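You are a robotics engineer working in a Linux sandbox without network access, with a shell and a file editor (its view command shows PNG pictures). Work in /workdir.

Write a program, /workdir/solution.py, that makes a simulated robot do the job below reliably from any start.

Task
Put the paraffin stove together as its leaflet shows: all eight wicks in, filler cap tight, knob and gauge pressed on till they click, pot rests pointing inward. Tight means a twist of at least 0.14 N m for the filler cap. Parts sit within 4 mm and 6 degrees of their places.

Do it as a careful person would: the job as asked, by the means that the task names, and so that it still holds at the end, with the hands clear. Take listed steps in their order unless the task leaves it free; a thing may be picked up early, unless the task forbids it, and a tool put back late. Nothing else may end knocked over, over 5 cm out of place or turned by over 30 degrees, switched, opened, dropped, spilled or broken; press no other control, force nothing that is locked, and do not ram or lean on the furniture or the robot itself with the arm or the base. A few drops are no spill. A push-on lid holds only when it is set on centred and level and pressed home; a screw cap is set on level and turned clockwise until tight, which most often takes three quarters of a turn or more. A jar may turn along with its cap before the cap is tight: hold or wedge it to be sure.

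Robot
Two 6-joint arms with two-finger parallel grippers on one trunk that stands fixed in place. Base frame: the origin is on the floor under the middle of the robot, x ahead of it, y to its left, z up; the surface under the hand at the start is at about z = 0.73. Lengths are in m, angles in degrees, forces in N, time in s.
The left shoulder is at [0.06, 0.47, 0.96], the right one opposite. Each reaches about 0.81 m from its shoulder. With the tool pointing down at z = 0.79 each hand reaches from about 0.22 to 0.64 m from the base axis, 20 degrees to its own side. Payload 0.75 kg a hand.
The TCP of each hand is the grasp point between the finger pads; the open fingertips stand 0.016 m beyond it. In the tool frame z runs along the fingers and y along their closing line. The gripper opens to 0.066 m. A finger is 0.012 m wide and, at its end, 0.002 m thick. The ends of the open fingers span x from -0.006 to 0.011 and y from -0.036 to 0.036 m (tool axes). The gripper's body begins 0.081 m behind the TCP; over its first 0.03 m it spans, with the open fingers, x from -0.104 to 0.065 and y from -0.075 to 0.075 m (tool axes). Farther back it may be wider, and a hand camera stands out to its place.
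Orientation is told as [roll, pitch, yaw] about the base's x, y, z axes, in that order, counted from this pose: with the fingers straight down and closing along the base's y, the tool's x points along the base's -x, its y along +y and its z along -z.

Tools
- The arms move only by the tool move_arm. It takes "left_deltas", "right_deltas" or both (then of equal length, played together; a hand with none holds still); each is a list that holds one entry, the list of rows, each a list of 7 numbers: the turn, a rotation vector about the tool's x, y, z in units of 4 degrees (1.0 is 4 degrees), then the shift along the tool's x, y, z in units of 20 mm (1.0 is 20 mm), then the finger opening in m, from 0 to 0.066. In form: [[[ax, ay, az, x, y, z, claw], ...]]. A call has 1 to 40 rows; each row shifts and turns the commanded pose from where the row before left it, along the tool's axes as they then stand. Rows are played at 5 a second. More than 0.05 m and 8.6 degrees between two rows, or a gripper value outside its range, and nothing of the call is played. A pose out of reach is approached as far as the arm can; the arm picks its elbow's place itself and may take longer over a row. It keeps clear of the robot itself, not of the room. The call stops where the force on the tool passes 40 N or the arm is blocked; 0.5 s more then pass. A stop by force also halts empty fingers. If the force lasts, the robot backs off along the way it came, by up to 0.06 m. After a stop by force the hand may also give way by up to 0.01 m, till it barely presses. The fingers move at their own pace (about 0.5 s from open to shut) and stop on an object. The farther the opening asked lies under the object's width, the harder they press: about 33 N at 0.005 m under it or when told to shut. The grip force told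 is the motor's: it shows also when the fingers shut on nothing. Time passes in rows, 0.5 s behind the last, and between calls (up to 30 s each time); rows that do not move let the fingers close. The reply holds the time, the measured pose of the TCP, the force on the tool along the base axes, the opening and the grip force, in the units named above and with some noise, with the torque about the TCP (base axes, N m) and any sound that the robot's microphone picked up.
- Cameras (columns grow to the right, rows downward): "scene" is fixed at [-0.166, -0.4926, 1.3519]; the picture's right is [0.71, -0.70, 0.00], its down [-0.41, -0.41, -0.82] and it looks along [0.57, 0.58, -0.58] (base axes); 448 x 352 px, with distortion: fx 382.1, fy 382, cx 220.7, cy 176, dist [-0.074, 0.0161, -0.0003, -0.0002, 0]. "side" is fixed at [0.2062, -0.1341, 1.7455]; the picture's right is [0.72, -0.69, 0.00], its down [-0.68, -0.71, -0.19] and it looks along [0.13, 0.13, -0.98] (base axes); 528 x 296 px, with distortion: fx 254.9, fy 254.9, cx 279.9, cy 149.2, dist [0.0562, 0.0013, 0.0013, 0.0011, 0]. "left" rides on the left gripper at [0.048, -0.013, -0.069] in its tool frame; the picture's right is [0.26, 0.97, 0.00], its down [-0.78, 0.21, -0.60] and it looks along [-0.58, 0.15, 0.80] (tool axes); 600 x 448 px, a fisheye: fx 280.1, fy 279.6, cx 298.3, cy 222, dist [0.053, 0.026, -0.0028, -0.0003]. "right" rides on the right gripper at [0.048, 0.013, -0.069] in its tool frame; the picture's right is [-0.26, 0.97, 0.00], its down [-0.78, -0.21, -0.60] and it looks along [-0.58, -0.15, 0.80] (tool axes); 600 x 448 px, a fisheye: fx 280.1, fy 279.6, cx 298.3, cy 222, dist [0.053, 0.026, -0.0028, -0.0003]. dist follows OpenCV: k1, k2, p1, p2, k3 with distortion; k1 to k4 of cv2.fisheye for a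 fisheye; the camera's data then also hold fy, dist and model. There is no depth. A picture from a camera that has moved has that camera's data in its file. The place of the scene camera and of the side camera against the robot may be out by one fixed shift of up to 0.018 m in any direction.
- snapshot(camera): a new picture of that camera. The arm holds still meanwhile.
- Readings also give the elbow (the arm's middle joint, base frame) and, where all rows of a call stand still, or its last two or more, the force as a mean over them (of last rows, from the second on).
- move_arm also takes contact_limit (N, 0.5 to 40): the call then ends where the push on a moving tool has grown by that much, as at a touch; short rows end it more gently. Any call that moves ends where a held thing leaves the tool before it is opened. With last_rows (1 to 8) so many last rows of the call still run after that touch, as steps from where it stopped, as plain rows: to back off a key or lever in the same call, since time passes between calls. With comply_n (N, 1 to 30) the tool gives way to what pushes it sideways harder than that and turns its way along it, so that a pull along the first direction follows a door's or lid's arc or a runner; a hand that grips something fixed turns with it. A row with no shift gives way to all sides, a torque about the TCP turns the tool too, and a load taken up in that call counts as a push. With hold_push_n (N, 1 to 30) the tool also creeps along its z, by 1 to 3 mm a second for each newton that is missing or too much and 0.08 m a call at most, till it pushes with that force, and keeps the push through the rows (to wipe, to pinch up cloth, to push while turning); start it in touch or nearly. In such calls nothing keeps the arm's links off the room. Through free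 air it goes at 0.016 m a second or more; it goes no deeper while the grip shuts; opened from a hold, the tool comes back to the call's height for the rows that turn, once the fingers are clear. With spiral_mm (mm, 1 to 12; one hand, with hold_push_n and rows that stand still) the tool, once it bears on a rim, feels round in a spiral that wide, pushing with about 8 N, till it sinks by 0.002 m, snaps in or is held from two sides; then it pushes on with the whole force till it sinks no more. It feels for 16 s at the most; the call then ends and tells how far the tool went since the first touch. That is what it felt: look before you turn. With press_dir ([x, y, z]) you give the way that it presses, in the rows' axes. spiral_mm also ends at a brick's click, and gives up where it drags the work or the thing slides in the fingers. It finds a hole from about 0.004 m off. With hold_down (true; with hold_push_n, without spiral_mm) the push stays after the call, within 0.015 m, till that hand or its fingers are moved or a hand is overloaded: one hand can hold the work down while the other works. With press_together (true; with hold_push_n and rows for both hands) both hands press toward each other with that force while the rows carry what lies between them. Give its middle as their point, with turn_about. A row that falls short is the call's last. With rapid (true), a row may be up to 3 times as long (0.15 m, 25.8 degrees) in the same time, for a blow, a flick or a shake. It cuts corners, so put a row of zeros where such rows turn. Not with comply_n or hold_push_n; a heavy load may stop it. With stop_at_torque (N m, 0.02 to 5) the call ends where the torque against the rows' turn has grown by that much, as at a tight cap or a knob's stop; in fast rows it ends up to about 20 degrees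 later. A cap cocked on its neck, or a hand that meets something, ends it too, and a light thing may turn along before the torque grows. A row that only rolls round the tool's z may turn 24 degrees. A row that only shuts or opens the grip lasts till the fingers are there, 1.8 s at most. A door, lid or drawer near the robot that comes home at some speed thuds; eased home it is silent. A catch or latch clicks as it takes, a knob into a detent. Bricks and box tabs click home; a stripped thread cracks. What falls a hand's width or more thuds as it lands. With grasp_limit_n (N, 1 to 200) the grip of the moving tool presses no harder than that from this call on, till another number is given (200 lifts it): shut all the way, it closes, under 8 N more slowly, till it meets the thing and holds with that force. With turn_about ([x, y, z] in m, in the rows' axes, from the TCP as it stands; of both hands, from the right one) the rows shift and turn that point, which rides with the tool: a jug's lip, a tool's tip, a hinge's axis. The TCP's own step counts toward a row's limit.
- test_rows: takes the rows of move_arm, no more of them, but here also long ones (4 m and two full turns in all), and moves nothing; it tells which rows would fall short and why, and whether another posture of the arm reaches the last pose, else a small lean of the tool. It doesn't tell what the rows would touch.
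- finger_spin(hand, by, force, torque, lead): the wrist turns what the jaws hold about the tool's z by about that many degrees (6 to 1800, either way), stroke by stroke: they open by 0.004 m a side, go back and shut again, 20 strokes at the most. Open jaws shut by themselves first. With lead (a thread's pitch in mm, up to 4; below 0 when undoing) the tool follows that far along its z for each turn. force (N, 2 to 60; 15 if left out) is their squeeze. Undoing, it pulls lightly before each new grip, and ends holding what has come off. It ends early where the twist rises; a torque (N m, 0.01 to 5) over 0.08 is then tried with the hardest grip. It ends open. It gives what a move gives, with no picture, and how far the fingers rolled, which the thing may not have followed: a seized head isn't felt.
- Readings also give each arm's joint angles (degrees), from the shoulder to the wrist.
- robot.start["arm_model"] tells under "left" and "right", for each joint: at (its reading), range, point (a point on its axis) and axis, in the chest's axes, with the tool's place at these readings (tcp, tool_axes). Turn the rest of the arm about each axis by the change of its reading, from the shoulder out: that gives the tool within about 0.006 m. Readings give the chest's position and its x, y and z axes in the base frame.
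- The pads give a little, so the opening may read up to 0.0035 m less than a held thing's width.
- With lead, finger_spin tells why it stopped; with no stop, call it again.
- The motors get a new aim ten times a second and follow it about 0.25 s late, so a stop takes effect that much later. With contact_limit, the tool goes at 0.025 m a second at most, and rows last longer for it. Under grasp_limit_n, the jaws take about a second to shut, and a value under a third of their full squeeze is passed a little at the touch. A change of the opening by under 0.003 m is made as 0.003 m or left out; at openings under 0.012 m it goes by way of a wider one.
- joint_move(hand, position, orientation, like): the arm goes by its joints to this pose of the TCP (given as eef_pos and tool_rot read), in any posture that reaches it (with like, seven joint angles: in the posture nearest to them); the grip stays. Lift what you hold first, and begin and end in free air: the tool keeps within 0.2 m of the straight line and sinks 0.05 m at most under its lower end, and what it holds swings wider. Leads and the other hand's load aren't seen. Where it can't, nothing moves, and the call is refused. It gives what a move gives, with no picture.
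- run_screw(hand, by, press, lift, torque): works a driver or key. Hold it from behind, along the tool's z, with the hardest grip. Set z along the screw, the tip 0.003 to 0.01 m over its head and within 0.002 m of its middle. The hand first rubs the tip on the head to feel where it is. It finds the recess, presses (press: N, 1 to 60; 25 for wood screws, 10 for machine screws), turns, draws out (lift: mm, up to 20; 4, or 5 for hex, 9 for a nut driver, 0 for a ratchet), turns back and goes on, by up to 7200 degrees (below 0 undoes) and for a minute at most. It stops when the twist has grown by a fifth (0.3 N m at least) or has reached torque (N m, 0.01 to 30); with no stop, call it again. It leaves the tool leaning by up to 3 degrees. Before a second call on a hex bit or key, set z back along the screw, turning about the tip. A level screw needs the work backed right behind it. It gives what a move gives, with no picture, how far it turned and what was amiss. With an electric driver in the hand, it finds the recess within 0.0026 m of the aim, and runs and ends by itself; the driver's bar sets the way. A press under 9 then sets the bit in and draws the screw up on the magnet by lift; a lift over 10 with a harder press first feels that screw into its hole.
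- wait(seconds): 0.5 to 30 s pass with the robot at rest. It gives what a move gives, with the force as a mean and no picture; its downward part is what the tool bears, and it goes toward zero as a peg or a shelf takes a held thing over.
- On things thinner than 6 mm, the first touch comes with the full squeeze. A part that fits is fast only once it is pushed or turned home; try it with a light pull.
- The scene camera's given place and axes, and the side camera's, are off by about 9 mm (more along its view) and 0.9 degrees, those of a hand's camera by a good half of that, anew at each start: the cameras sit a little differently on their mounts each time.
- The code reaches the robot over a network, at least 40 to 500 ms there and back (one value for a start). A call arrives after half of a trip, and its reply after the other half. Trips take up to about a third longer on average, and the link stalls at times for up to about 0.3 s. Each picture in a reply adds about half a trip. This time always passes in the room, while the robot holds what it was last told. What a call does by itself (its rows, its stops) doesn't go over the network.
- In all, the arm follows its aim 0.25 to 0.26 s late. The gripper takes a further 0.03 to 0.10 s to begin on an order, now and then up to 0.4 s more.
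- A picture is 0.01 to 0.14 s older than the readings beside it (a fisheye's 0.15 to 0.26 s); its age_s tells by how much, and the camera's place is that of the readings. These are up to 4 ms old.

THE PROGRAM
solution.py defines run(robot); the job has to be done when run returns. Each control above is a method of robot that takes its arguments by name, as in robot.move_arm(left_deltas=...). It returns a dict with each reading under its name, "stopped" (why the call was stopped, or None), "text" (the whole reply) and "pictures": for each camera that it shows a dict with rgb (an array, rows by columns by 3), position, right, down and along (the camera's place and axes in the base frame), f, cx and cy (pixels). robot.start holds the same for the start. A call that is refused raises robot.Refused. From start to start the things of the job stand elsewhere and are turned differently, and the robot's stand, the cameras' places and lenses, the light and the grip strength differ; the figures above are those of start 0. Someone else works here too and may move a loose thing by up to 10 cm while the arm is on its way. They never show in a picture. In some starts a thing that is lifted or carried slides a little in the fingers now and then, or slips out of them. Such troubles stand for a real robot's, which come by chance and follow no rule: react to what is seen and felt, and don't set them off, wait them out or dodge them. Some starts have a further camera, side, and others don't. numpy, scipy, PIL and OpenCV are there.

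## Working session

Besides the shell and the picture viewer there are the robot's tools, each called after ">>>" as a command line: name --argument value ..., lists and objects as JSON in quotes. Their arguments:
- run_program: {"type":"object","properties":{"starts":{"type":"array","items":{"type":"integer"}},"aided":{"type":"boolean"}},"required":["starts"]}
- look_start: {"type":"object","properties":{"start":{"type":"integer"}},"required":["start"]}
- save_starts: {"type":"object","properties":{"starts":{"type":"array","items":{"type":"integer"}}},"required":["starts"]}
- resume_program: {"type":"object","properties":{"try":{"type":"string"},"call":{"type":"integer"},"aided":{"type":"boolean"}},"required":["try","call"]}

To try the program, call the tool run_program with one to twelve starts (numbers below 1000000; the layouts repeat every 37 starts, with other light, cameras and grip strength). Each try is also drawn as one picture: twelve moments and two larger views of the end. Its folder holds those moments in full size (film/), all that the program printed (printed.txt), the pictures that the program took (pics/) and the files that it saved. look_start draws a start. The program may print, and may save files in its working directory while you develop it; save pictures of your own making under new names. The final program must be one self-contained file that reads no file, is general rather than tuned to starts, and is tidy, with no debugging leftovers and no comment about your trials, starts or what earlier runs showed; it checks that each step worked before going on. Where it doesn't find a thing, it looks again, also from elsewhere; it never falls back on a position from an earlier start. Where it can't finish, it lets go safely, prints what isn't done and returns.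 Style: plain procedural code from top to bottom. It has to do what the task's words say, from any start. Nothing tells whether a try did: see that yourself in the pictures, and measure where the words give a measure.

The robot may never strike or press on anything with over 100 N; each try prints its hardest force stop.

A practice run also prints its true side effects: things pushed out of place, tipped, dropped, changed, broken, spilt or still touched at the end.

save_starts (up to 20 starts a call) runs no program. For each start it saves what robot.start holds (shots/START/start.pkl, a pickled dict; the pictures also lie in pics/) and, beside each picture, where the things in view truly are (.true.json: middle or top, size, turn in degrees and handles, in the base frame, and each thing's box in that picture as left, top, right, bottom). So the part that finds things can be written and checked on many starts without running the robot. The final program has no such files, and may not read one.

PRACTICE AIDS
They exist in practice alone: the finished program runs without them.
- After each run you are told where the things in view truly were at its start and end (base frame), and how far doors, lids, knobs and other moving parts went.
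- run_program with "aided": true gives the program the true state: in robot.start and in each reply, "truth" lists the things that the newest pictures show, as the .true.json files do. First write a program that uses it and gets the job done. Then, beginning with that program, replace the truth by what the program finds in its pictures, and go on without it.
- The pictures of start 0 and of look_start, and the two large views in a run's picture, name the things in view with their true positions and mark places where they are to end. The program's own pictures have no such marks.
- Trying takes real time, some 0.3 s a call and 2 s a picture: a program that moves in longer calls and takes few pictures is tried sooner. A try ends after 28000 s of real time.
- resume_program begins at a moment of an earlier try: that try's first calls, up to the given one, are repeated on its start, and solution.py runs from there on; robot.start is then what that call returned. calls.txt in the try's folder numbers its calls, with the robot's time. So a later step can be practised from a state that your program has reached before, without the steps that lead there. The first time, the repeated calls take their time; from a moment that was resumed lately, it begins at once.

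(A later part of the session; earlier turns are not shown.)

```bash
cd /workdir; sed -n 1,520p solution.py
```

```text
"""Puts the paraffin stove together with two arms, guided by the hand cameras."""
from contextlib import suppress
from types import SimpleNamespace as Record

import cv2
import numpy as np
from scipy import ndimage
from scipy.linalg import block_diag
from scipy.optimize import least_squares, nnls
from scipy.sparse.csgraph import dijkstra
from scipy.spatial import KDTree
from scipy.spatial.transform import Rotation

# Lengths are in m and angles in degrees. A pose is a 4 x 4 matrix.
TABLE = 0.73
HANDS = ("left", "right")
OTHER = {"left": "right", "right": "left"}
SIDE = {"left": -1, "right": 1}
SHOULDER = {"left": np.array([0.06, 0.47, 0.96]), "right": np.array([0.06, -0.47, 0.96])}
DOWN = np.diag([-1.0, 1.0, -1.0])
FLANGE = np.array([[0.0, 0, 1], [0, 1, 0], [-1, 0, 0]])
JOINT_LOW = np.array([-170, -95, 14, -165, 12, -168])
JOINT_HIGH = np.array([170, 68, 170, 165, 121, 168])
STIFFNESS = np.array([4.5, 4.5, 7.0, 1.3, 2.6, 0.25])  # N m for each degree
OPEN = 0.066

arms = {}
world = Record(parts=[], racks={}, holes=[], seats=[], fences=[], tank=None, clicks=0, wanted=None)


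class Trouble(Exception):
    """A step did not work out; its caller may try again."""


# ---------------------------------------------------------------- geometry

def turn(axis, angle):
    c, s = np.cos(np.radians(angle)), np.sin(np.radians(angle))
    if axis == "x":
        return np.array([[1, 0, 0], [0, c, -s], [0, s, c]])
    if axis == "y":
        return np.array([[c, 0, s], [0, 1, 0], [-s, 0, c]])
    return np.array([[c, -s, 0], [s, c, 0], [0, 0, 1]])


def pose(rotation=np.eye(3), place=(0, 0, 0)):
    result = np.eye(4)
    result[:3, :3], result[:3, 3] = rotation, place
    return result


def inverse(frame):
    return pose(frame[:3, :3].T, -frame[:3, :3].T @ frame[:3, 3])


def apply(frame, points):
    return np.asarray(points) @ frame[:3, :3].T + frame[:3, 3]


def shifted(frame, x=0.0, y=0.0, z=0.0):
    return pose(place=(x, y, z)) @ frame


def from_vector(vector):
    """The pose for a rotation vector in degrees followed by a shift."""
    return pose(Rotation.from_rotvec(vector[:3], degrees=True).as_matrix(), vector[3:])


def pivoted(frame, axes, point):
    """A pose turned, in its own frame, about one of its points."""
    return frame @ pose(axes, point - axes @ np.asarray(point, float))


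def to_vector(frame):
    return np.r_[Rotation.from_matrix(frame[:3, :3]).as_rotvec(degrees=True), frame[:3, 3]]


def length(vector):
    return np.linalg.norm(vector, axis=-1)


def unit(vector):
    return vector / (length(vector)[..., None] + 1e-12)


def heading(vector):
    return np.degrees(np.arctan2(vector[1], vector[0]))


def wrap(angle, period=360):
    return (angle + period / 2) % period - period / 2


def leaning(bearing, lean, roll=0.0):
    """Tool axes with the fingers tipped from straight down toward a bearing."""
    return turn("z", bearing) @ turn("y", -lean) @ DOWN @ turn("z", roll)


# ---------------------------------------------------------------- the arms

def linkage(hand, joints):
    """The tool's pose, and a point and the axis of each joint."""
    side, shoulder = SIDE[hand], SHOULDER[hand]
    upper = turn("z", side * joints[0]) @ turn("y", joints[1])
    elbow = shoulder + upper @ [0.06, 0, 0.3]
    fore = upper @ turn("y", joints[2] - 90)
    wrist = elbow + 0.3 * fore[:, 0]
    bent = fore @ turn("x", side * joints[3]) @ turn("y", joints[4])
    tool = pose(bent @ turn("x", side * joints[5]) @ FLANGE, wrist + 0.2 * bent[:, 0])
    axes = [[0, 0, side], upper[:, 1], upper[:, 1], side * fore[:, 0], bent[:, 1], side * bent[:, 0]]
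    return tool, np.array([shoulder, shoulder, elbow, wrist, wrist, wrist]), np.array(axes)


def solve_joints(hand, tool):
    """The elbow-up joint angles for a tool pose, or None where the arm is too short."""
    side = SIDE[hand]
    wrist = tool[:3, 3] - 0.2 * tool[:3, 2] - SHOULDER[hand]
    upper, lower, span = np.hypot(0.06, 0.3), 0.3, length(wrist)
    if not 0.05 < span < upper + lower:
        return None
    rise = np.arcsin(wrist[2] / span)
    up = np.degrees(rise + np.arccos((upper ** 2 + span ** 2 - lower ** 2) / (2 * upper * span)))
    fore = np.degrees(rise - np.arccos((lower ** 2 + span ** 2 - upper ** 2) / (2 * lower * span)))
    lift = 90 - up - np.degrees(np.arctan(0.2))
    rest = (turn("z", heading(wrist)) @ turn("y", -fore)).T @ tool[:3, :3] @ FLANGE.T
    swing, bend, roll = np.degrees([np.arctan2(rest[1, 0], -rest[2, 0]), np.arccos(np.clip(rest[0, 0], -1, 1)),
                                    np.arctan2(rest[0, 1], rest[0, 2])])
    return np.array([side * heading(wrist), lift, 90 - lift - fore, side * swing, bend, side * roll])


def true_tool(hand, joints):
    """Where the tool really is at these readings of the joints."""
    arm = arms[hand]
    return shifted(linkage(hand, joints + arm.offset)[0], *arm.shift)


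def tool_now(hand):
    return true_tool(hand, arms[hand].joints)


def joints_for(hand, tool):
    """The readings at which the tool really is at this pose, or None where it is out of reach."""
    arm = arms[hand]
    joints = solve_joints(hand, shifted(tool, *-arm.shift))
    if joints is None:
        return None
    joints = joints - arm.offset
    return joints if np.all((JOINT_LOW < joints) & (joints < JOINT_HIGH)) else None


def take_readings(reply):
    world.clicks += "heard: snap" in reply.get("text", "")
    for hand, arm in arms.items():
        axes = Rotation.from_euler("xyz", reply[hand + "_tool_rot"], degrees=True).as_matrix() @ DOWN
        arm.joints = solve_joints(hand, pose(axes, reply[hand + "_eef_pos"]))
        arm.width = reply[hand + "_grip_width"]
        arm.force = np.array(reply[hand + "_wrist_force"])


def set_up_arms(robot):
    """Starts each arm's record from the nominal figures; the calibration refines them."""
    world.robot = robot
    for hand in HANDS:
        side = SIDE[hand]
        axes = np.array([[-0.256 * side, 0.9667, 0], [-0.776, -0.2056 * side, -0.5963], [-0.5764, -0.1526 * side, 0.8027]])
        mount = pose(Rotation.from_matrix(axes.T).as_matrix(), [0.048, 0.013 * side, -0.069])
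        arms[hand] = Record(offset=np.zeros(6), shift=np.zeros(3), mount=mount, grey=np.full(3, 150.0), grip=OPEN, load=None,
                            lag=np.array([[-0.13, -2.55, -0.35, -0.2, -0.1, -0.3], [0.1, -0.5, 0.0, 0.15, 0.05, -0.2]]))
    take_readings(robot.start)
    for hand in HANDS:
        anchor(hand)


def anchor(hand):
    """Makes the commanded pose known exactly, by an absolute move to where the tool is."""
    arm = arms[hand]
    arm.aim, tool = arm.joints, linkage(hand, arm.joints)[0]
    angles = Rotation.from_matrix(tool[:3, :3] @ DOWN).as_euler("xyz", degrees=True)
    with suppress(world.robot.Refused):
        take_readings(world.robot.joint_move(hand=hand, position=tool[:3, 3].tolist(), orientation=angles.tolist(),
                                             like=np.insert(arm.aim, 2, 0).tolist()))


def send(hand, aims, grip=None, **options):
    """Plays a list of commanded joint angles, one row each, and returns the last reply."""
    arm = arms[hand]
    arm.grip = arm.grip if grip is None else float(np.clip(grip, 0, OPEN))
    frames = [linkage(hand, joints)[0] for joints in [arm.aim, *aims]]
    rows = [(to_vector(inverse(a) @ b) / [4, 4, 4, 0.02, 0.02, 0.02]).tolist() + [arm.grip]
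            for a, b in zip(frames, frames[1:])]
    arm.aim = aims[-1]
    for first in range(0, len(rows), 40):
        try:
            reply = dict(world.robot.move_arm(**{hand + "_deltas": [rows[first:first + 40]]}, **options))
        except world.robot.Refused as refusal:
            raise Trouble("a move of the %s arm was refused (%s)" % (hand, refusal)) from refusal
        take_readings(reply)
        if not reply["stopped"] and hand + " hand out of reach" in reply["text"]:
            reply["stopped"] = "it fell short"
        if reply["stopped"]:
            anchor(hand)
            break
    return reply


def in_rows(hand, start, corners, step=0.035, angle=7.0):
    """Cuts a path of joint angles into steps that fit into a row."""
    aims = []
    for end in corners:
        frames = [linkage(hand, start + (end - start) * share)[0] for share in np.linspace(0, 1, 6)]
        moves = np.array([to_vector(inverse(a) @ b) for a, b in zip(frames, frames[1:])])
        count = int(np.ceil(5 * max(length(moves[:, :3]).max() / angle, length(moves[:, 3:]).max() / step, 0.1)))
        aims += [start + (end - start) * k / count for k in range(1, count + 1)]
        start = end
    return aims


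def joint_lags(hand, joints):
    """How far each joint stays behind its command when it turns backward and forward."""
    reach = length(linkage(hand, joints)[1][3, :2] - SHOULDER[hand][:2])
    return arms[hand].lag + np.outer([-5.0, -2.5], [0, reach - 0.48, 0, 0, 0, 0])


def follow(hand, corners, step=0.035, grip=None, free=True, **options):
    """Moves through these joint angles, leading each joint by its friction; free moves refine that lead."""
    arm = arms[hand]
    path = in_rows(hand, arm.joints, corners, step)
    aims, way = [], np.zeros(6)
    for before, joints in zip([arm.joints] + path, path):
        change = joints - before
        way = np.where(np.abs(change) * len(path) > [0.02, 0.06, 0.05, 0.1, 0.1, 0.3], np.sign(change), way)
        back, forth = joint_lags(hand, joints)
        aims.append(joints + (forth + back) / 2 + way * (forth - back) / 2)
    aims += [aims[-1] + [0, 0, 0, 0, 0, 1.6]] * free + [aims[-1]] * 3
    reply = send(hand, in_rows(hand, arm.aim, aims, min(2 * step, 0.048), 8.4), grip, **options)
    if free and (reply["stopped"] or np.abs(path[-1] - arm.joints).max() > 6):
        raise Trouble("the %s arm was stopped: %s" % (hand, reply["stopped"] or "it is off its way"))
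    if free:
        arm.lag += np.clip(0.45 * (path[-1] - arm.joints), -0.3, 0.3) * [way < 0, way > 0]
    return reply


def creep(hand, change):
    """Turns the joints a little further, so gently that they do not overshoot."""
    return send(hand, [arms[hand].aim + change * share for share in (0.25, 0.6, 0.9, 1, 1)])


def set_grip(hand, opening, **options):
    return send(hand, [arms[hand].aim] * 3, opening, **options)


# ---------------------------------------------------------------- pictures

# Colours as lightness, log(red / green) and log(green / blue), against the burner plate's grey.
TINTS = {"brass": ((-0.1, 0.22, 0.85), (2.0, 0.2, 0.38)), "green": ((-0.3, -0.45, 0.2), (1.0, 0.26, 0.25)),
         "red": ((-0.15, 0.85, 0.08), (1.0, 0.4, 0.3)), "white": ((0.45, 0.03, 0.06), (0.4, 0.1, 0.12)),
         "black": ((-0.6, 0.02, -0.03), (0.5, 0.13, 0.16)), "soot": ((-0.75, 0.09, 0.05), (0.4, 0.16, 0.2)),
         "steel": ((-0.28, 0.08, 0.08), (0.5, 0.16, 0.24)), "orange": ((0.2, 0.45, 0.35), (0.7, 0.28, 0.3))}
CHANNELS = np.float32([[1 / 3, 1 / 3, 1 / 3], [1, -1, 0], [0, 1, -1]])
# Which way the colour changes on crossing an edge into the thing; "any" takes every change.
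STEPS = {"any": (0, 0, 0), "dark": (-1, 0, 0), "light": (1, 0, 0), "brass": (0, 0.4, 0.9), "red": (0, 1, 0)}

# A finger's corners in mm: across, out from its pad, and along the tool.
FINGER = np.array([[-2.3, 0, 16], [8.5, 0, 16], [8.5, 2.2, 16], [-2.3, 2.2, 16], [16.7, 4, -25], [16.7, 20, -25],
                   [-16, 4, -25], [-16, 20, -25], [-26, 7, -54], [-26, 24, -54], [19, 6, -40], [19, 25, -40]])
KNUCKLE = np.array([[x, out, z] for out in (6, 30) for x, z in ((19, -37), (28, -48), (29, -58), (19, -64), (-18, -62))])
FINGER_LINES = [((-1.56, 0, 14), (-24.25, 6.33, -48), (-1, 0, 0), 24, 7),
                ((8.88, 2.65, 14), (16.66, 19.82, -25), (0, 1, 0.4), 20, -99),
                ((0, -0.18, 15.42), (7, -0.22, 15.38), (0, 0, 1), 4, 15),
                ((5, 6.27, -56.28), (14, 6.25, -56.28), (0, 0, 1), 6, 38),
                ((7.8, 4.76, -30), (10.07, 5.96, -42), (-1, 0, 0), 6, 38)]


def on_finger(points, width, side):
    return (np.asarray(points) / 1000 + [0, width / 2, 0]) * [1, side, 1]


def project(view, points):
    """Pixels of points given in the camera's frame."""
    radius = length(points[..., :2]) + 1e-12
    angle = np.arctan2(radius, points[..., 2])
    scale = angle * (1 + sum(float(k) * (angle * angle) ** n for n, k in enumerate(view.dist, 1))) / radius
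    return view.centre + view.focal * points[..., :2] * scale[..., None]


def pixels_of(view, points):
    return project(view, apply(inverse(view.camera), points))


def sample(image, pixels):
    """The image's values at pixels of any array shape; zero outside of it."""
    flat = pixels.reshape(-1, 2).astype(np.float32)
    rows = np.resize(flat, (len(flat) // 1000 + 1, 1000, 2))
    values = cv2.remap(image, rows[..., 0], rows[..., 1], cv2.INTER_LINEAR)
    return values.reshape(-1, *image.shape[2:])[:len(flat)].reshape(pixels.shape[:-1] + image.shape[2:])


def filled(view, corners):
    """Which pixels a convex body with these corners covers."""
    points = corners[:, None, None] + np.linspace(0, 0.5, 5)[:, None] * (corners[None, :, None] - corners[:, None, None])
    pixels = pixels_of(view, points.reshape(-1, 3))
    mask = np.zeros(view.rgb.shape[:2], np.uint8)
    return cv2.fillConvexPoly(mask, cv2.convexHull(pixels.round().astype(np.int32)), 1)


def under_fingers(view, tool, width):
    """Which pixels the fingers of a hand cover."""
    return np.any([filled(view, apply(tool, on_finger(corners, width, side))) for side in (-1, 1) for corners in (FINGER, KNUCKLE)], axis=0)


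def under_spheres(view, spheres):
    """Which pixels these spheres cover."""
    hidden = np.zeros(view.rgb.shape[:2], np.uint8)
    for pixel, (*place, radius) in zip(pixels_of(view, spheres[:, :3]), spheres):
        cv2.circle(hidden, pixel.round().astype(int).tolist(), int(view.focal[0] * radius / length(place - view.camera[:3, 3])), 1, -1)
    return hidden


def blotted(view, hidden):
    """A view without these pixels and those next to them."""
    return Record(**{**vars(view), "free": view.free * (1 - cv2.dilate(np.uint8(hidden), np.ones((7, 7))))})


def refresh(view):
    """Brings a view up to date with the calibration: its place, its colours and what the fingers leave free."""
    arm = arms[view.hand]
    view.tool = true_tool(view.hand, view.joints)
    view.camera = view.tool @ arm.mount
    view.grey, view.series = np.float32(arm.grey), [view.rgb]
    rows, columns = np.indices(view.rgb.shape[:2])
    hidden = np.hypot(columns - view.centre[0], rows - view.centre[1]) > 326
    hidden[[0, -1]] = hidden[:, [0, -1]] = True
    hidden |= under_fingers(view, view.tool, view.width)
    view.free = 1 - cv2.dilate(np.uint8(hidden), np.ones((5, 5)))
    return view


def shades_of(view):
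    """Lightness, red less green and green less blue, for each picture that a view holds."""
    return [cv2.transform(np.float32(rgb), CHANNELS / view.grey) for rgb in view.series]


def colours_of(view):
    return cv2.transform(np.log(view.rgb / view.grey + 0.07), CHANNELS)


def as_view(hand, picture):
    arm = arms[hand]
    return refresh(Record(hand=hand, rgb=picture["rgb"], joints=arm.joints, width=arm.width, dist=picture["dist"],
                          focal=np.array([picture["f"], picture["fy"]]), centre=np.array([picture["cx"], picture["cy"]])))


def snap(hand):
    return as_view(hand, world.robot.snapshot(camera=hand)["pictures"][hand])


def likeness(colour, tint):
    """From 0 to 1, how much each pixel looks like a tint, given by its name or by its middle and spread."""
    middle, spread = TINTS[tint] if isinstance(tint, str) else tint
    return 1 / (1 + (((colour - np.float32(middle)) / np.float32(spread)) ** 2).sum(axis=-1) ** 2)


# ---------------------------------------------------------------- fitting outlines to pictures
# An outline has a row for each point on an edge: place, direction along, direction outward, colour step.

def arc(middle, radius, step, count, first=0.0, last=360.0, outward=1):
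    angles = np.radians(first + (last - first) * (np.arange(count) + 0.5) / count)
    out = np.stack([np.cos(angles), np.sin(angles), 0 * angles], axis=1)
    return np.hstack([middle + radius * out, out @ turn("z", 90).T, outward * out, np.tile(STEPS[step], (count, 1))])


def line(start, end, outward, step, count):
    start, end = np.asarray(start, float), np.asarray(end, float)
    places = start + np.outer((np.arange(count) + 0.5) / count, end - start)
    return np.hstack([places, np.tile([*unit(end - start), *outward, *STEPS[step]], (count, 1))])


def contrast(changes, steps):
    """How strong an edge these changes of colour make, in the median over the pictures that a view holds."""
    return np.median(np.where(steps.any(axis=-1), (changes * steps).sum(axis=-1), length(changes)), axis=0)


def edge_strengths(view, to_camera, outline, reach):
    """For each point: its pixel, its normal, and how strong an edge there is at offsets along that normal."""
    pixels, along, out = (project(view, apply(to_camera, outline[:, :3] + 1e-4 * step))
                          for step in (0, outline[:, 3:6], outline[:, 6:9]))
    along = unit(along - pixels)
    normals = along[:, ::-1] * [1, -1]
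    normals *= np.sign(((out - pixels) * normals).sum(axis=1))[:, None]
    offsets = np.arange(-reach - 2, reach + 2.01, 0.25)
    spots = pixels[:, None] + offsets[:, None] * normals[:, None]
    profiles = [sum(sample(shades, spots + k * along[:, None]) for k in (-1, 0, 1)) / 3 for shades in shades_of(view)]
    strength = contrast(-4 * ndimage.gaussian_filter1d(profiles, 2.5, axis=2, order=1), outline[:, None, 9:])
    seen = ndimage.minimum_filter1d(sample(view.free, spots), 9, axis=1) > 0.5
    return pixels, normals, offsets[8:-8], (strength * seen)[:, 8:-8], seen[:, len(offsets) // 2]


def edge_misses(view, to_camera, outline, reach, near):
    """How far each visible point lies from the strongest edge by it, and how that changes with its pose.

    The unit is a pixel, or for points nearer than near what a pixel would cover there.
    """
    pixels, normals, offsets, strength, seen = edge_strengths(view, to_camera, outline, reach)
    best = np.clip((strength * (1 - 0.4 * (offsets / reach) ** 2)).argmax(axis=1), 1, len(offsets) - 2)
    before, peak, after = (strength[np.arange(len(best)), best + k] for k in (-1, 0, 1))
    found = (peak > 0.018) & (peak > 0.97 * np.maximum(before, after))
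    misses = offsets[best] + np.clip(0.125 * (before - after) / np.minimum(before - 2 * peak + after, -1e-9), -0.3, 0.3)
    nudges = np.diag([0.01] * 3 + [1e-5] * 3)
    slopes = [((project(view, apply(to_camera @ from_vector(nudge), outline[:, :3])) - pixels) * normals).sum(axis=1)
              / nudge.sum() for nudge in nudges]
    scale = np.maximum(near / length(apply(to_camera, outline[:, :3])), 1)
    return (misses / scale)[found], (slopes / scale).T[found], np.count_nonzero(seen | found)


def fit_outline(views, outline_from, guess, spread, reaches=(6, 5, 4, 3, 2, 1.5), start=None, pivot=(0, 0, 0), rough=False):
    """The pose near the guess at which a thing's outline lies on the edges in these views.

    spread gives the doubt about the guess: three turns about the pivot and three shifts, along the thing's own axes.
    A rough outline may be a little too large or too small, and is trusted less where the camera is near.
    Returns the pose, the share of the visible points that lie on an edge, their number and what they tell.
    """
    lever = np.eye(6)
    lever[3:, :3] = np.radians(np.cross(np.eye(3), pivot)).T
    frame, prior = guess if start is None else start, block_diag(lever.T @ np.diag(1 / np.square(spread)) @ lever, 3 if rough else 1e6)
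    for reach in reaches:
        found = []
        for view in views:
            to_camera = inverse(view.camera) @ frame
            found.append(edge_misses(view, to_camera, outline_from(inverse(to_camera)[:3, 3], view), reach, 0.17 * rough))
        misses, slopes = (np.concatenate([each[k] for each in found]) for k in (0, 1))
        slopes, gone, change = np.c_[slopes, np.ones(len(slopes))], np.r_[to_vector(inverse(guess) @ frame), 0], np.zeros(7)
        for width in (1.0, 0.5, 0.3, 0.2, 0.2, 0.2):
            weights = 4 / (1 + ((misses - slopes @ change) / (width * reach)) ** 2)
            told = slopes.T @ (slopes * weights[:, None])
            change = np.linalg.solve(told + prior, slopes.T @ (weights * misses) - prior @ gone)
        frame = frame @ from_vector(change[:6])
    count = np.count_nonzero(np.abs(misses - slopes @ change) < 0.7)
    return Record(pose=frame, share=count / max(sum(each[2] for each in found), 1), count=count, told=told[:6, :6])


def best_of(views, outline_from, frames):
    """Of several poses, the one whose outline lies on the strongest edges."""
    totals = np.zeros(len(frames))
    for view in views:
        outline = outline_from(apply(inverse(frames[len(frames) // 2]), view.camera[:3, 3]), view)
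        softened = [cv2.GaussianBlur(shades, (0, 0), 1.2) for shades in shades_of(view)]
        for first in range(0, len(frames), 100):
            to_cameras = inverse(view.camera) @ np.array(frames[first:first + 100])
            pixels, out = (project(view, (outline[:, :3] + 1e-4 * step) @ to_cameras[:, :3, :3].swapaxes(1, 2) + to_cameras[:, None, :3, 3])
                           for step in (0, outline[:, 6:9]))
            across = 2.5 * unit(out - pixels)
            changes = np.array([sample(soft, pixels - across) - sample(soft, pixels + across) for soft in softened])
            totals[first:first + 100] += (np.clip(contrast(changes, outline[:, 9:]), 0, 0.4) * sample(view.free, pixels)).sum(axis=1)
    return frames[totals.argmax()]


def grid(*axes):
    return np.stack(np.meshgrid(*axes, indexing="ij"), axis=-1).reshape(-1, len(axes))


# ---------------------------------------------------------------- searching level planes

CELL = 0.002


def axes_round(middle, half):
    return [np.arange(m - h, m + h, CELL) for m, h in zip(middle[:2], np.broadcast_to(half, 2))]


def from_above(view, image, xs, ys, height):
    """An image of a view laid out on a level plane, and how well the view sees each spot: best from straight above."""
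    spots = apply(inverse(view.camera), grid(xs, ys, [height]).reshape(len(xs), len(ys), 3)).astype(np.float32)
    pixels = project(view, spots)
    steep = np.float32(view.camera[2, 3] - height) / length(spots)
    return sample(image, pixels), sample(view.free, pixels) * ((steep > 0.53) & (spots[..., 2] > 0)) * steep ** 4


def stamp(spots, radius):
    """A filter kernel that takes the mean over discs round these spots."""
    size = int(np.ceil((np.abs(spots[:, :2]).max() + radius) / CELL))
    cells = grid(*[np.arange(-size, size + 1) * CELL] * 2)
    inside = np.clip((radius - KDTree(spots[:, :2]).query(cells)[0]) / CELL + 0.5, 0, 1)
    return (inside / inside.sum()).reshape(2 * size + 1, -1).astype(np.float32)


def filtered(image, kernel):
    return cv2.filter2D(image.astype(np.float32), -1, kernel.astype(np.float32), borderType=cv2.BORDER_CONSTANT)


def peaks(match, xs, ys, count=1):
    """The highest peaks of a map, each with its place on the table."""
    rows, columns = np.nonzero(match == ndimage.maximum_filter(match, 7))
    return [(match[rows[k], columns[k]], np.array([xs[rows[k]], ys[columns[k]], TABLE]))
            for k in np.argsort(-match[rows, columns])[:count]]


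def edge_map(views, xs, ys, height):
    """The edges on which these views agree on a level plane, as complex numbers with twice the angle of their normals."""
    edges, seen = 0, 0.2
    for view in views:
        shades, free = from_above(view, shades_of(view)[0], xs, ys, height)
        slope = np.gradient(shades, axis=0) + 1j * np.gradient(shades, axis=1)
        doubled = (slope ** 2).sum(axis=2)
        edges, seen = edges + free * doubled / (np.abs(doubled) + 0.004), seen + free
    return edges / seen


def edge_match(edges, outline, width=CELL):
    """How well a map of edges shows a level outline round each spot."""
    steps = CELL * np.arange(size := -int((np.abs(outline[:, :2]).max() + width) / CELL), 1 - size)
    distances, nearest = KDTree(outline[:, :2]).query(grid(steps, steps))
    weights = np.clip(1 - distances / width, 0, 1)
    kernel = (weights * (outline[nearest, 6:8] @ [1, 1j]) ** 2 / weights.sum()).reshape(len(steps), -1)
    return filtered(edges.real, kernel.real) + filtered(edges.imag, kernel.imag)


def mean_likeness(views, tint, xs, ys, *heights):
    """How much each spot of one or more level planes looks like a tint in all the views that see it."""
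    total, weight = np.zeros((2, len(xs), len(ys), len(heights)), np.float32)
    for view in views:
```

```bash
cd /workdir; cat src/40_parts.py src/45_survey.py
```

```text
# ---------------------------------------------------------------- the parts
# A part's frame has the origin under its middle; a pot rest's is under its post, with x along its bar.
# Rings are the level circles that show as edges: radius, height, colour step and which side of them shows.

SHAPES = {
    "cap": Record(radius=0.0163, height=0.017, hollow=False, tint="black", side="any",
                  rings=[(0.0163, 0.017, "any", "far"), (0.0163, 0, "any", "near")]),
    "gauge": Record(radius=0.013, height=0.022, hollow=False, tint="white", side="any",
                    rings=[(0.0086, 0.022, "dark", "all"), (0.013, 0.021, "light", "far")]),
    "knob": Record(radius=0.014, height=0.021, hollow=False, tint="red", side="any",
                   rings=[(0.014, 0.021, "red", "far"), (0.014, 0, "any", "near")]),
    "wick": Record(radius=0.0037, height=0.062, hollow=False, tint="white", side="any",
                   rings=[(0.0036, 0.0616, "any", "all"), (0.0036, 0.0004, "any", "near")]),
    "inner sleeve": Record(radius=0.0255, height=0.074, hollow=True, tint="steel", side="any",
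                           rings=[(0.023, 0.0735, "dark", "all"), (0.0254, 0.0735, "light", "far"), (0.0254, 0, "dark", "near"),
                                  (0.023, 0, "any", "far")]),
    "outer sleeve": Record(radius=0.0443, height=0.068, hollow=True, tint="soot", side="dark",
                           rings=[(0.0421, 0.0668, "dark", "all"), (0.0443, 0.0668, "any", "far"), (0.0443, 0, "dark", "near"),
                                  (0.0421, 0, "light", "far")]),
    "heat shield": Record(radius=0.0605, height=0.088, hollow=True, tint="white", side="any",
                          rings=[(0.058, 0.087, "dark", "all"), (0.0605, 0.087, "light", "far"), (0.0605, 0, "any", "near"),
                                 (0.058, 0, "any", "far")]),
    "flame spreader": Record(radius=0.029, height=0.0115, hollow=False, tint="brass", side=None,
                             rings=[(0.029, 0.0115, "brass", "all")])}
POST = np.array([[-0.0046, -0.0046, 0], [0.0046, 0.0046, 0.148]])
BAR = np.array([[0.0046, -0.0046, 0.138], [0.05, 0.0046, 0.148]])
SPINE = np.concatenate([grid([0], [0], np.linspace(0.005, 0.143, 18)), grid(np.linspace(0.008, 0.045, 6), [0], [0.143])])
RACKS = {"wick": Record(holes=grid([-0.018, 0.018], [-0.054, -0.018, 0.018, 0.054], [0.006]), depth=0.02, rise=0.062, tilt=0),
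         "pot rest": Record(holes=grid([0.0008], [-0.063, -0.021, 0.021, 0.063], [0.016]), depth=0.028, rise=0.04, tilt=3.3)}


def height_of(kind):
    return BAR[1, 2] if kind == "pot rest" else SHAPES[kind].height


def radius_of(kind):
    return BAR[1, 0] if kind == "pot rest" else SHAPES[kind].radius


def seeing(views, point, count=3):
    """The views that have a point in their free part and look at it most steeply."""
    views = [view for view in views if apply(inverse(view.camera), point)[2] > 0
             and sample(view.free, pixels_of(view, point[None]))[0] > 0.5]
    return sorted(views, key=lambda view: unit(point - view.camera[:3, 3])[2])[:count]


def colour_at(views, points):
    """The median colour of these points in the views that see them."""
    colours = [sample(colours_of(view), pixels)[sample(view.free, pixels) > 0.5]
               for view in views for pixels in [pixels_of(view, points)]]
    colours = np.concatenate(colours + [np.zeros((0, 3))])
    return np.median(colours, axis=0) if len(colours) else np.full(3, 9.0)


def lying(frame):
    return frame[2, 2] < 0.95


def round_outline(kind, tipped):
    """A function that gives the edges of a round part, upright or tipped over, as they show from a place in its frame."""
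    shape = SHAPES[kind]

    def outline_from(eye, view):
        rings = shape.rings
        if tipped:
            rings = [(shape.radius, end, "any", "all" if way * (eye[2] - end) > 0.03 else "near")
                     for end, way in ((0, -1), (shape.height, 1))]
        facing, half = heading(eye), np.degrees(np.arccos(min(1, shape.radius / length(eye[:2]))))
        spans = {"all": (0, 360), "far": (facing + half, facing + 360 - half), "near": (facing - half, facing + half)}
        edges = [arc([0, 0, height], radius, step, int((16 + 800 * radius) * np.ptp(spans[part]) / 360), *spans[part])
                 for radius, height, step, part in rings]
        for out in [turn("z", facing + way * half)[:, 0] for way in (-1, 1) if shape.side and half > 20]:
            step = "any" if tipped else shape.side
            edges.append(line(shape.radius * out, shape.radius * out + [0, 0, shape.height], out, step, int(250 * shape.height)))
        outline = np.concatenate(edges)
        return outline[(length(outline[:, :2]) > shape.radius - 0.001) | (outline[:, 2] > 0.001)
                       | ~behind(outline[:, :3], eye, 1, shape.height - 0.001, shape.height, shape.radius - 0.004)]

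    return outline_from


def looks_like(kind, views, frame):
    shape = SHAPES[kind]
    radius, height = (shape.radius - 0.001, shape.height - 0.012) if shape.hollow else (0.82 * shape.radius, shape.height)
    score = likeness(colour_at(views, apply(frame, arc([0, 0, height], radius, "any", 16)[:, :3])), shape.tint)
    if kind == "gauge":
        score = min(score, likeness(colour_at(views, apply(frame, [[0, 0, height]])), "orange"))
    return score


def spot_round(kind, views, middle, half):
    """The rough pose of a round part that stands on the table within half of a place, or None."""
    shape = SHAPES[kind]
    xs, ys = axes_round(middle, np.add(half, shape.radius + 0.005))
    ring, found = arc([0, 0, 0], shape.radius, "any", int(6000 * shape.radius)), []
    for match, place in peaks(edge_match(edge_map(views, xs, ys, TABLE + shape.height), ring), xs, ys, 6):
        colour = looks_like(kind, seeing(views, place + [0, 0, shape.height]), pose(place=place))
        if match > 0.3 and colour > (0.12 if shape.hollow and match > 0.42 else 0.3):
            found.append((match * np.sqrt(colour), pose(place=place)))
    return max(found, key=lambda each: each[0])[1] if found else None


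def on_side(kind, place, yaw):
    """The pose of a round part that lies on its side with its middle over a place."""
    shape = SHAPES[kind]
    return pose(turn("z", yaw) @ turn("y", 90), place + [0, 0, shape.radius]) @ pose(place=(0, 0, -shape.height / 2))


def spot_tipped(kind, views, middle, half):
    """Rough poses of a round part that lies on its side within half of a place."""
    shape = SHAPES[kind]
    xs, ys = axes_round(middle, np.add(half, shape.height))
    corners = np.multiply([[1, -1, 0], [1, 1, 0], [-1, 1, 0], [-1, -1, 0]], [shape.height / 2, shape.radius, 0])
    edges, matches = edge_map(views, xs, ys, TABLE + 1.4 * shape.radius), []
    for yaw in range(0, 180, 6):
        turned = corners @ turn("z", yaw).T
        sides = [edge_match(edges, line(a, b, unit(a + b), "any", 40), 2 * CELL) for a, b in zip(turned, np.roll(turned, 1, axis=0))]
        matches.append(np.prod(np.maximum(sides, 0) + 0.02, axis=0))
    yaws = 6 * np.argmax(matches, axis=0)
    return [on_side(kind, place, yaws[xs.searchsorted(place[0]), ys.searchsorted(place[1])])
            for _, place in peaks(np.max(matches, axis=0), xs, ys, 8)]


def spot_pattern(image, xs, ys, spots, blanks, radius, yaws):
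    """How well and where a map is high at the spots of a pattern and low at its blanks."""
    found = []
    for yaw in yaws:
        axes = turn("z", yaw)
        match, place = peaks(filtered(image, stamp(spots @ axes.T, radius)) - filtered(image, stamp(blanks @ axes.T, radius)), xs, ys)[0]
        found.append((match, pose(axes, place)))
    return max(found, key=lambda each: each[0])


def spot_rack(kind, views, middle, half, yaws, holes):
    """How well and where the tops of the wicks or pot rests in these holes of their rack show."""
    xs, ys = axes_round(middle, np.add(half, 0.1))
    if kind == "wick":
        white = mean_likeness(views, "white", xs, ys, TABLE + 0.066)
        blanks = np.concatenate([holes + shift for shift in grid([-0.012, 0.012], [-0.012, 0.012], [0])])
        return spot_pattern(white, xs, ys, holes, blanks, 0.004, yaws)
    black = mean_likeness(views, "black", xs, ys, TABLE + 0.16)
    bars = np.concatenate([holes + [x, 0, 0] for x in np.arange(0.009, 0.054, 0.004)])
    blanks = np.concatenate([bars + [0, y, 0] for y in (-0.016, 0.016)] + [holes + [x, 0, 0] for x in (-0.006, 0.068)])
    return spot_pattern(black, xs, ys, bars, blanks, 0.005, yaws)


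def spot_fallen(part, views):
    """Rough poses of a pot rest that lies about, from a random search among thin dark shapes where nothing else is known."""
    xs, ys = axes_round(part.pose[:3, 3], 0.27)
    zs, chance = TABLE + np.arange(0.004, 0.22, 2 * CELL), np.random.default_rng(0)
    others = np.concatenate([apply(other.pose, SPINE) for other in world.parts if other.kind == part.kind and other is not part])
    views = [blotted(view, under_spheres(view, with_radius(others, 0.007))) for view in views]
    black = mean_likeness(views, "black", xs, ys, *zs)
    thin = ndimage.uniform_filter(black, (3, 3, 1)) - ndimage.uniform_filter(black, (15, 15, 1))
    thin[xs < world.low[0]] = 0
    origin, cell = [xs[0], ys[0], zs[0]], np.multiply([1, 1, 2], CELL)
    points = origin + cell * np.argwhere(thin > 0.12)
    unknown = np.all([gaps(with_radius(points), [row])[:, 0] > 0.003 for row in solids(part)], axis=0)
    thin[thin > 0.12] *= unknown
    if not unknown.any():
        return []

    def scores(frames):
        cells = (SPINE @ frames[:, :3, :3].swapaxes(1, 2) + frames[:, None, :3, 3] - origin) / cell
        return ndimage.map_coordinates(thin, np.moveaxis(cells, -1, 0), order=1).mean(axis=1)

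    corners, others = chance.choice(points[unknown], (2, 400000))
    fitting = np.argsort(np.abs(length(corners - others) - 0.1))[:30000]
    posts = unit(corners - others)[fitting]
    bars = unit(np.cross(posts, chance.normal(size=posts.shape)))
    frames = np.tile(np.eye(4), (len(posts), 1, 1))
    frames[:, :3] = np.stack([bars, np.cross(posts, bars), posts, corners[fitting] - 0.143 * posts], axis=2)
    frames = frames[np.argsort(-scores(frames))[:40]]
    for size in (1, 1, 0.7, 0.5, 0.3):
        nudges = np.array([pose(place=SPINE[10]) @ from_vector(vector) @ pose(place=-SPINE[10])
                           for vector in chance.normal(size=(300, 6)) * size * [3, 3, 20, 0.003, 0.003, 0.006]])
        frames = np.array([frame @ nudges[scores(frame @ nudges).argmax()] for frame in frames])
    frames = frames[np.argsort(-scores(frames))]
    return [frame for k, frame in enumerate(frames) if all(length(apply(frame - other, SPINE)).max() > 0.015 for other in frames[:k])][:5]


def spot_tank(views, middle, half, yaws):
    """How well and where the tank's green deck shows, whatever stands on it."""
    xs, ys = axes_round(middle, np.add(half, 0.1))
    border = np.concatenate([arc(corner, 0.045, "any", 7, heading(corner) - 45, heading(corner) + 45)
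                             for corner in grid([-0.057, 0.057], [-0.057, 0.057], [0])]
                            + [line(*np.array([[0.102, -0.057, 0], [0.102, 0.057, 0]]) @ turn("z", yaw).T, turn("z", yaw)[:, 0], "any", 11)
                               for yaw in range(0, 360, 90)])
    inside, outside = (border[:, :3] + way * border[:, 6:9] for way in (-0.009, 0.012))
    return spot_pattern(mean_likeness(views, "green", xs, ys, TABLE + 0.04), xs, ys, inside, outside, 0.007, yaws)


def box_outline(eye, low, high):
    """The edges of a box that show against what lies behind it, and those of its lighter top."""
    edges, bounds = [], np.array([low, high])
    for along, a, b in ((0, 1, 2), (1, 2, 0), (2, 0, 1)):
        for i, j in ((0, 0), (0, 1), (1, 0), (1, 1)):
            ends, out = bounds.copy(), np.zeros(3)
            ends[:, a], ends[:, b], out[[a, b]] = bounds[i, a], bounds[j, b], [i - 0.5, j - 0.5]
            faces, count = np.count_nonzero((eye - ends[0]) * out > 0), 4 + int(250 * (high[along] - low[along]))
            if faces == 1:
                edges.append(line(*ends, unit(out), "any", count))
            elif faces == 2 and out[2] > 0:
                edges.append(line(*ends, unit(out * [1, 1, 0]), "light", count))
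    return np.concatenate(edges)


def through_box(points, eye, low, high):
    """Which points lie on a ray from the eye that passes through a box, before or behind them."""
    shares = (np.array([low, high])[:, None] - eye) / (points - eye + 1e-12)
    return np.maximum(shares.min(axis=0).max(axis=1), 0) < shares.max(axis=0).min(axis=1)


def rest_outline(sunk):
    """A function that gives the edges of a pot rest whose post is hidden up to a height."""
    def outline_from(eye, view):
        post = POST + [[0, 0, sunk], [0, 0, 0]]
        edges = [box_outline(eye, *post), box_outline(eye, *BAR)]
        outline = np.concatenate([part[~through_box(part[:, :3] + 3e-4 * part[:, 6:9], eye, *other)]
                                  for part, other in zip(edges, (BAR, post))])
        return outline[(outline[:, 2] > sunk) | (sunk == 0)]

    return outline_from


# ---------------------------------------------------------------- looking round

SURVEY = [(0.52, 0.30, 12), (0.42, 0.30, 0), (0.29, 0.28, 0), (0.29, 0.04, 0), (0.39, 0.05, 8), (0.46, 0.08, 20)]
WORKSPACE = ([0.47, 0.0], [0.26, 0.42])
TABLE_TOP = ([0.5, 0.0], [0.3, 0.85])


def survey_poses(hand, roll):
    return [pose(leaning(0, lean, SIDE[hand] * roll / 3), [x, -SIDE[hand] * y, 1.02]) for x, y, lean in SURVEY]


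def viewing_pose(hand, point, distance, roll, swing, lean):
    """A reachable pose, well above the table, with a point in the free part of the picture; or None."""
    bearing = heading(point - SHOULDER[hand])
    for share, farther, more in grid([1, 0.6, 0.2], [0, 0.04, 0.09, 0.14], np.arange(0, 60 - lean, 3)):
        axes = turn("z", bearing + share * swing) @ turn("y", -lean - more) @ turn("z", -share * swing) @ DOWN @ turn("z", roll)
        tool = pose(axes, point - axes @ ((distance + farther) * np.array([-0.2, 0, 0.98]) + arms[hand].mount[:3, 3]))
        joints = joints_for(hand, tool)
        if joints is not None and joints[2] > 32 and tool[2, 3] > 0.95 and tool[0, 3] < 0.56:
            return tool
    return None


def glance(hand, tool):
    """Takes a picture from a pose high above everything."""
    follow(hand, [joints_for(hand, tool)], grip=OPEN)
    return snap(hand)


def learn_camera(hand):
    """Finds a camera's place on its hand, and its rough colours, from the fingers against the wall."""
    arm = arms[hand]
    for lean in (50, 60, 40):
        views = [glance(hand, pose(leaning(0, lean), [0.42, -SIDE[hand] * 0.25, 1.08]))]
        set_grip(hand, 0.04)
        views.append(snap(hand))
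        arm.grey = 0.6 * np.median(views[0].rgb[views[0].free > 0], axis=0)
        if fit_fingers(hand, [refresh(view) for view in views]):
            return
    raise Trouble("the %s camera does not make out its fingers" % hand)


def calibrate(roll):
    """Looks over the table and round the tank with each hand, and fits the arms to what was seen. Returns the views."""
    views, sights = [], []
    follow("right", [joints_for("right", home("right"))])
    for hand in HANDS:
        learn_camera(hand)
        views += [glance(hand, tool) for tool in survey_poses(hand, roll)]
        sights += sight_tank([view for view in views if view.hand == hand], [0.52, 0.05], 0.24)
        if not sights:
            raise Trouble("the tank is not in sight")
        middle = at_height(np.median([(view.camera @ view.sight.pose)[:3, 3] for view in sights], axis=0), TABLE + 0.1)
        tools = [viewing_pose(hand, middle, 0.24, *way) for way in ((-120, 0, 6), (-50, 60, 20), (0, 0, 30), (50, -60, 20), (120, 0, 6))]
        close = [glance(hand, tool) for tool in tools if tool is not None]
        views, sights = views + close, sights + sight_tank(close, middle, 0.08)
        follow(hand, [joints_for(hand, home(hand))])
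    adjust_arms(sights)
    for hand in HANDS:
        arms[hand].grey = plate_grey([refresh(view) for view in sights if view.hand == hand])
    sights = [view for view in views if measure_tank(refresh(view), world.tank, [1, 1, 1, 0.003, 0.003, 0.003])]
    misses = adjust_arms(sights)
    LOG("calibration", misses.round(1), *[(arm.offset, arm.shift * 1000) for arm in arms.values()])  #dev
    if min(sum(view.hand == hand and miss < 5 for view, miss in zip(sights, misses)) for hand in HANDS) < 5:
        raise Trouble("the views of the tank disagree")
    return [refresh(view) for view in views]


def look_round(roll, hands=HANDS):
    """Views of the whole table and of the wanted part's place; with a roll, more of them and with the hands turned by it."""
    views, places = [], [top_of(part.kind, part.pose) for part in [world.wanted] if part]
    for hand in hands:
        points = [*places, *grid([0.36, 0.58] if roll else [], [-SIDE[hand] * 0.24, -SIDE[hand] * 0.06], [TABLE + 0.03])]
        for tool in survey_poses(hand, roll) + [viewing_pose(hand, point, 0.3, SIDE[hand] * roll, 0, 0) for point in points]:
            if tool is not None:
                travel(hand, tool, OPEN)
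                views.append(snap(hand))
    return views


def look_aside():
    """Views of the table to the left and to the right of the stove's parts."""
    views = []
    for hand in HANDS:
        for x, y, lean in ((0.3, 0.52, 0), (0.42, 0.5, 0), (0.52, 0.52, 15), (0.45, 0.64, 8), (0.3, 0.64, 0)):
            travel(hand, pose(leaning(0, lean), [x, -SIDE[hand] * y, 1.06]), OPEN)
            views.append(snap(hand))
    return views


def at_rest(station, frame):
    """How a part that was set upright into a station comes to lean there."""
    return pivoted(frame, turn("y", station.tilt), [0, 0, station.depth / 2])


def rack_outline(eye, view):
    """The edges of the pot rests as they lean in their rack, in its frame."""
    rack, edges = RACKS["pot rest"], []
    for frame in [at_rest(rack, pose(place=place)) for place in rack.holes]:
        outline = rest_outline(rack.depth + 0.002)(apply(inverse(frame), eye), view)
        edges.append(np.c_[apply(frame, outline[:, :3]), outline[:, 3:]])
    return np.concatenate(edges)


def fit_rack(rough, views):
    """The bars of the pot rests also suit a rack that is turned round or one hole further on; their whole outline decides."""
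    views, steps, fits = seeing(views, apply(rough, [0.03, 0, 0.12]), 6), np.arange(-0.012, 0.0121, 0.003), []
    nudges = [pose(turn("z", yaw), (x, y, 0)) for yaw, x, y in grid(np.arange(-9, 10, 1.5), steps, steps)]
    for way in [rough @ pose(turn("z", yaw), (x, y, 0)) for yaw, x in ((0, 0), (180, 0.062)) for y in (0, -0.042, 0.042)]:
        start = best_of(views, rack_outline, [way @ nudge for nudge in nudges])
        fits.append(fit_outline(views, rack_outline, start, [0.5, 0.5, 2, 0.003, 0.003, 0.0005], (5, 4, 3, 2, 2), rough=True))
    best = max(fits, key=lambda fit: fit.share * fit.count)
    LOG("rack fits", ["%.2f/%d" % (fit.share, fit.count) for fit in fits])  #dev
    if best.share < 0.48:
        raise Trouble("the pot rests are not made out in their rack")
    return upright(best.pose)


def find_parts(views):
    """Notes where each part and the two racks stand."""
    loose = {kind: spot_round(kind, views, *WORKSPACE) for kind in SHAPES if kind != "wick"}
    racks = {kind: spot_rack(kind, views, *WORKSPACE, range(0, 180, 3), rack.holes) for kind, rack in RACKS.items()}
    LOG("racks", [round(float(match), 2) for match, _ in racks.values()])  #dev
    missing = [kind for kind, frame in loose.items() if frame is None] + [kind for kind, (match, _) in racks.items() if match < 0.2]
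    if missing:
        raise Trouble("not in sight: " + ", ".join(missing))
    world.racks = {"wick": racks["wick"][1], "pot rest": fit_rack(racks["pot rest"][1], views)}
    world.holes = [Record(kind=kind, pose=world.racks[kind] @ pose(turn("z", spin), place), place=place, depth=rack.depth, rise=rack.rise,
                          tilt=rack.tilt, play=0.0008, on_tank=False, misses=0)
                   for kind, spins in (("wick", [0]), ("pot rest", [0, 90, 180, 270]))
                   for rack in [RACKS[kind]] for spin in spins for place in rack.holes]
    standing = ([(kind, frame, None) for kind, frame in loose.items()]
                + [(hole.kind, at_rest(hole, hole.pose), hole) for hole in world.holes[:12]])
    world.parts = [Record(kind=kind, pose=frame, hole=hole, held=False, fitted=False, fallen=False, cramped=False, goal=None, mishaps=[])
                   for kind, frame, hole in standing]
    map_room(views)


def map_room(views):
    """Notes how far the parts spread, and fences off the leaflet behind them and other people's things at both sides."""
    skin = np.concatenate([apply(part.pose, corners_of(part.kind)) for part in world.parts])
    world.low, world.high = skin[:, :2].min(axis=0), skin[:, :2].max(axis=0)
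    world.back = max(world.high[0] + 0.025, world.tank[0, 3] + 0.16)
    xs, ys, bare = np.arange(world.low[0], world.back - 0.05, CELL), world.high[1] + np.arange(0.04, 0.2, CELL), 0
    for low, high in ((-0.15, 0), (0.06, 0.12)):
        patch = grid(xs[:100:5], world.high[1] + np.linspace(low, high, 10), [TABLE])
        colour = colour_at([view for view in views if view.hand == "left"], patch)
        bare = bare + mean_likeness(views, (colour, (1.2, 0.2, 0.25)), xs, ys, TABLE)
    left, right = ys[(ndimage.median_filter(bare, 7) < 0.45).any(axis=0)].min(initial=ys[-1]), world.low[1] - 0.05
    world.spots = grid(xs[::5], np.arange(world.low[1], left, 0.01), [TABLE])
    world.fences = [solid(pose(place=(x, y, TABLE)), 0, height, 0, (1, 1))
                    for x, y, height in ((world.back + 1, 0, 0.3), (0, left + 1, 0.065), (0, right - 1, 0.08), (0, right - 1.12, 0.16))]
```

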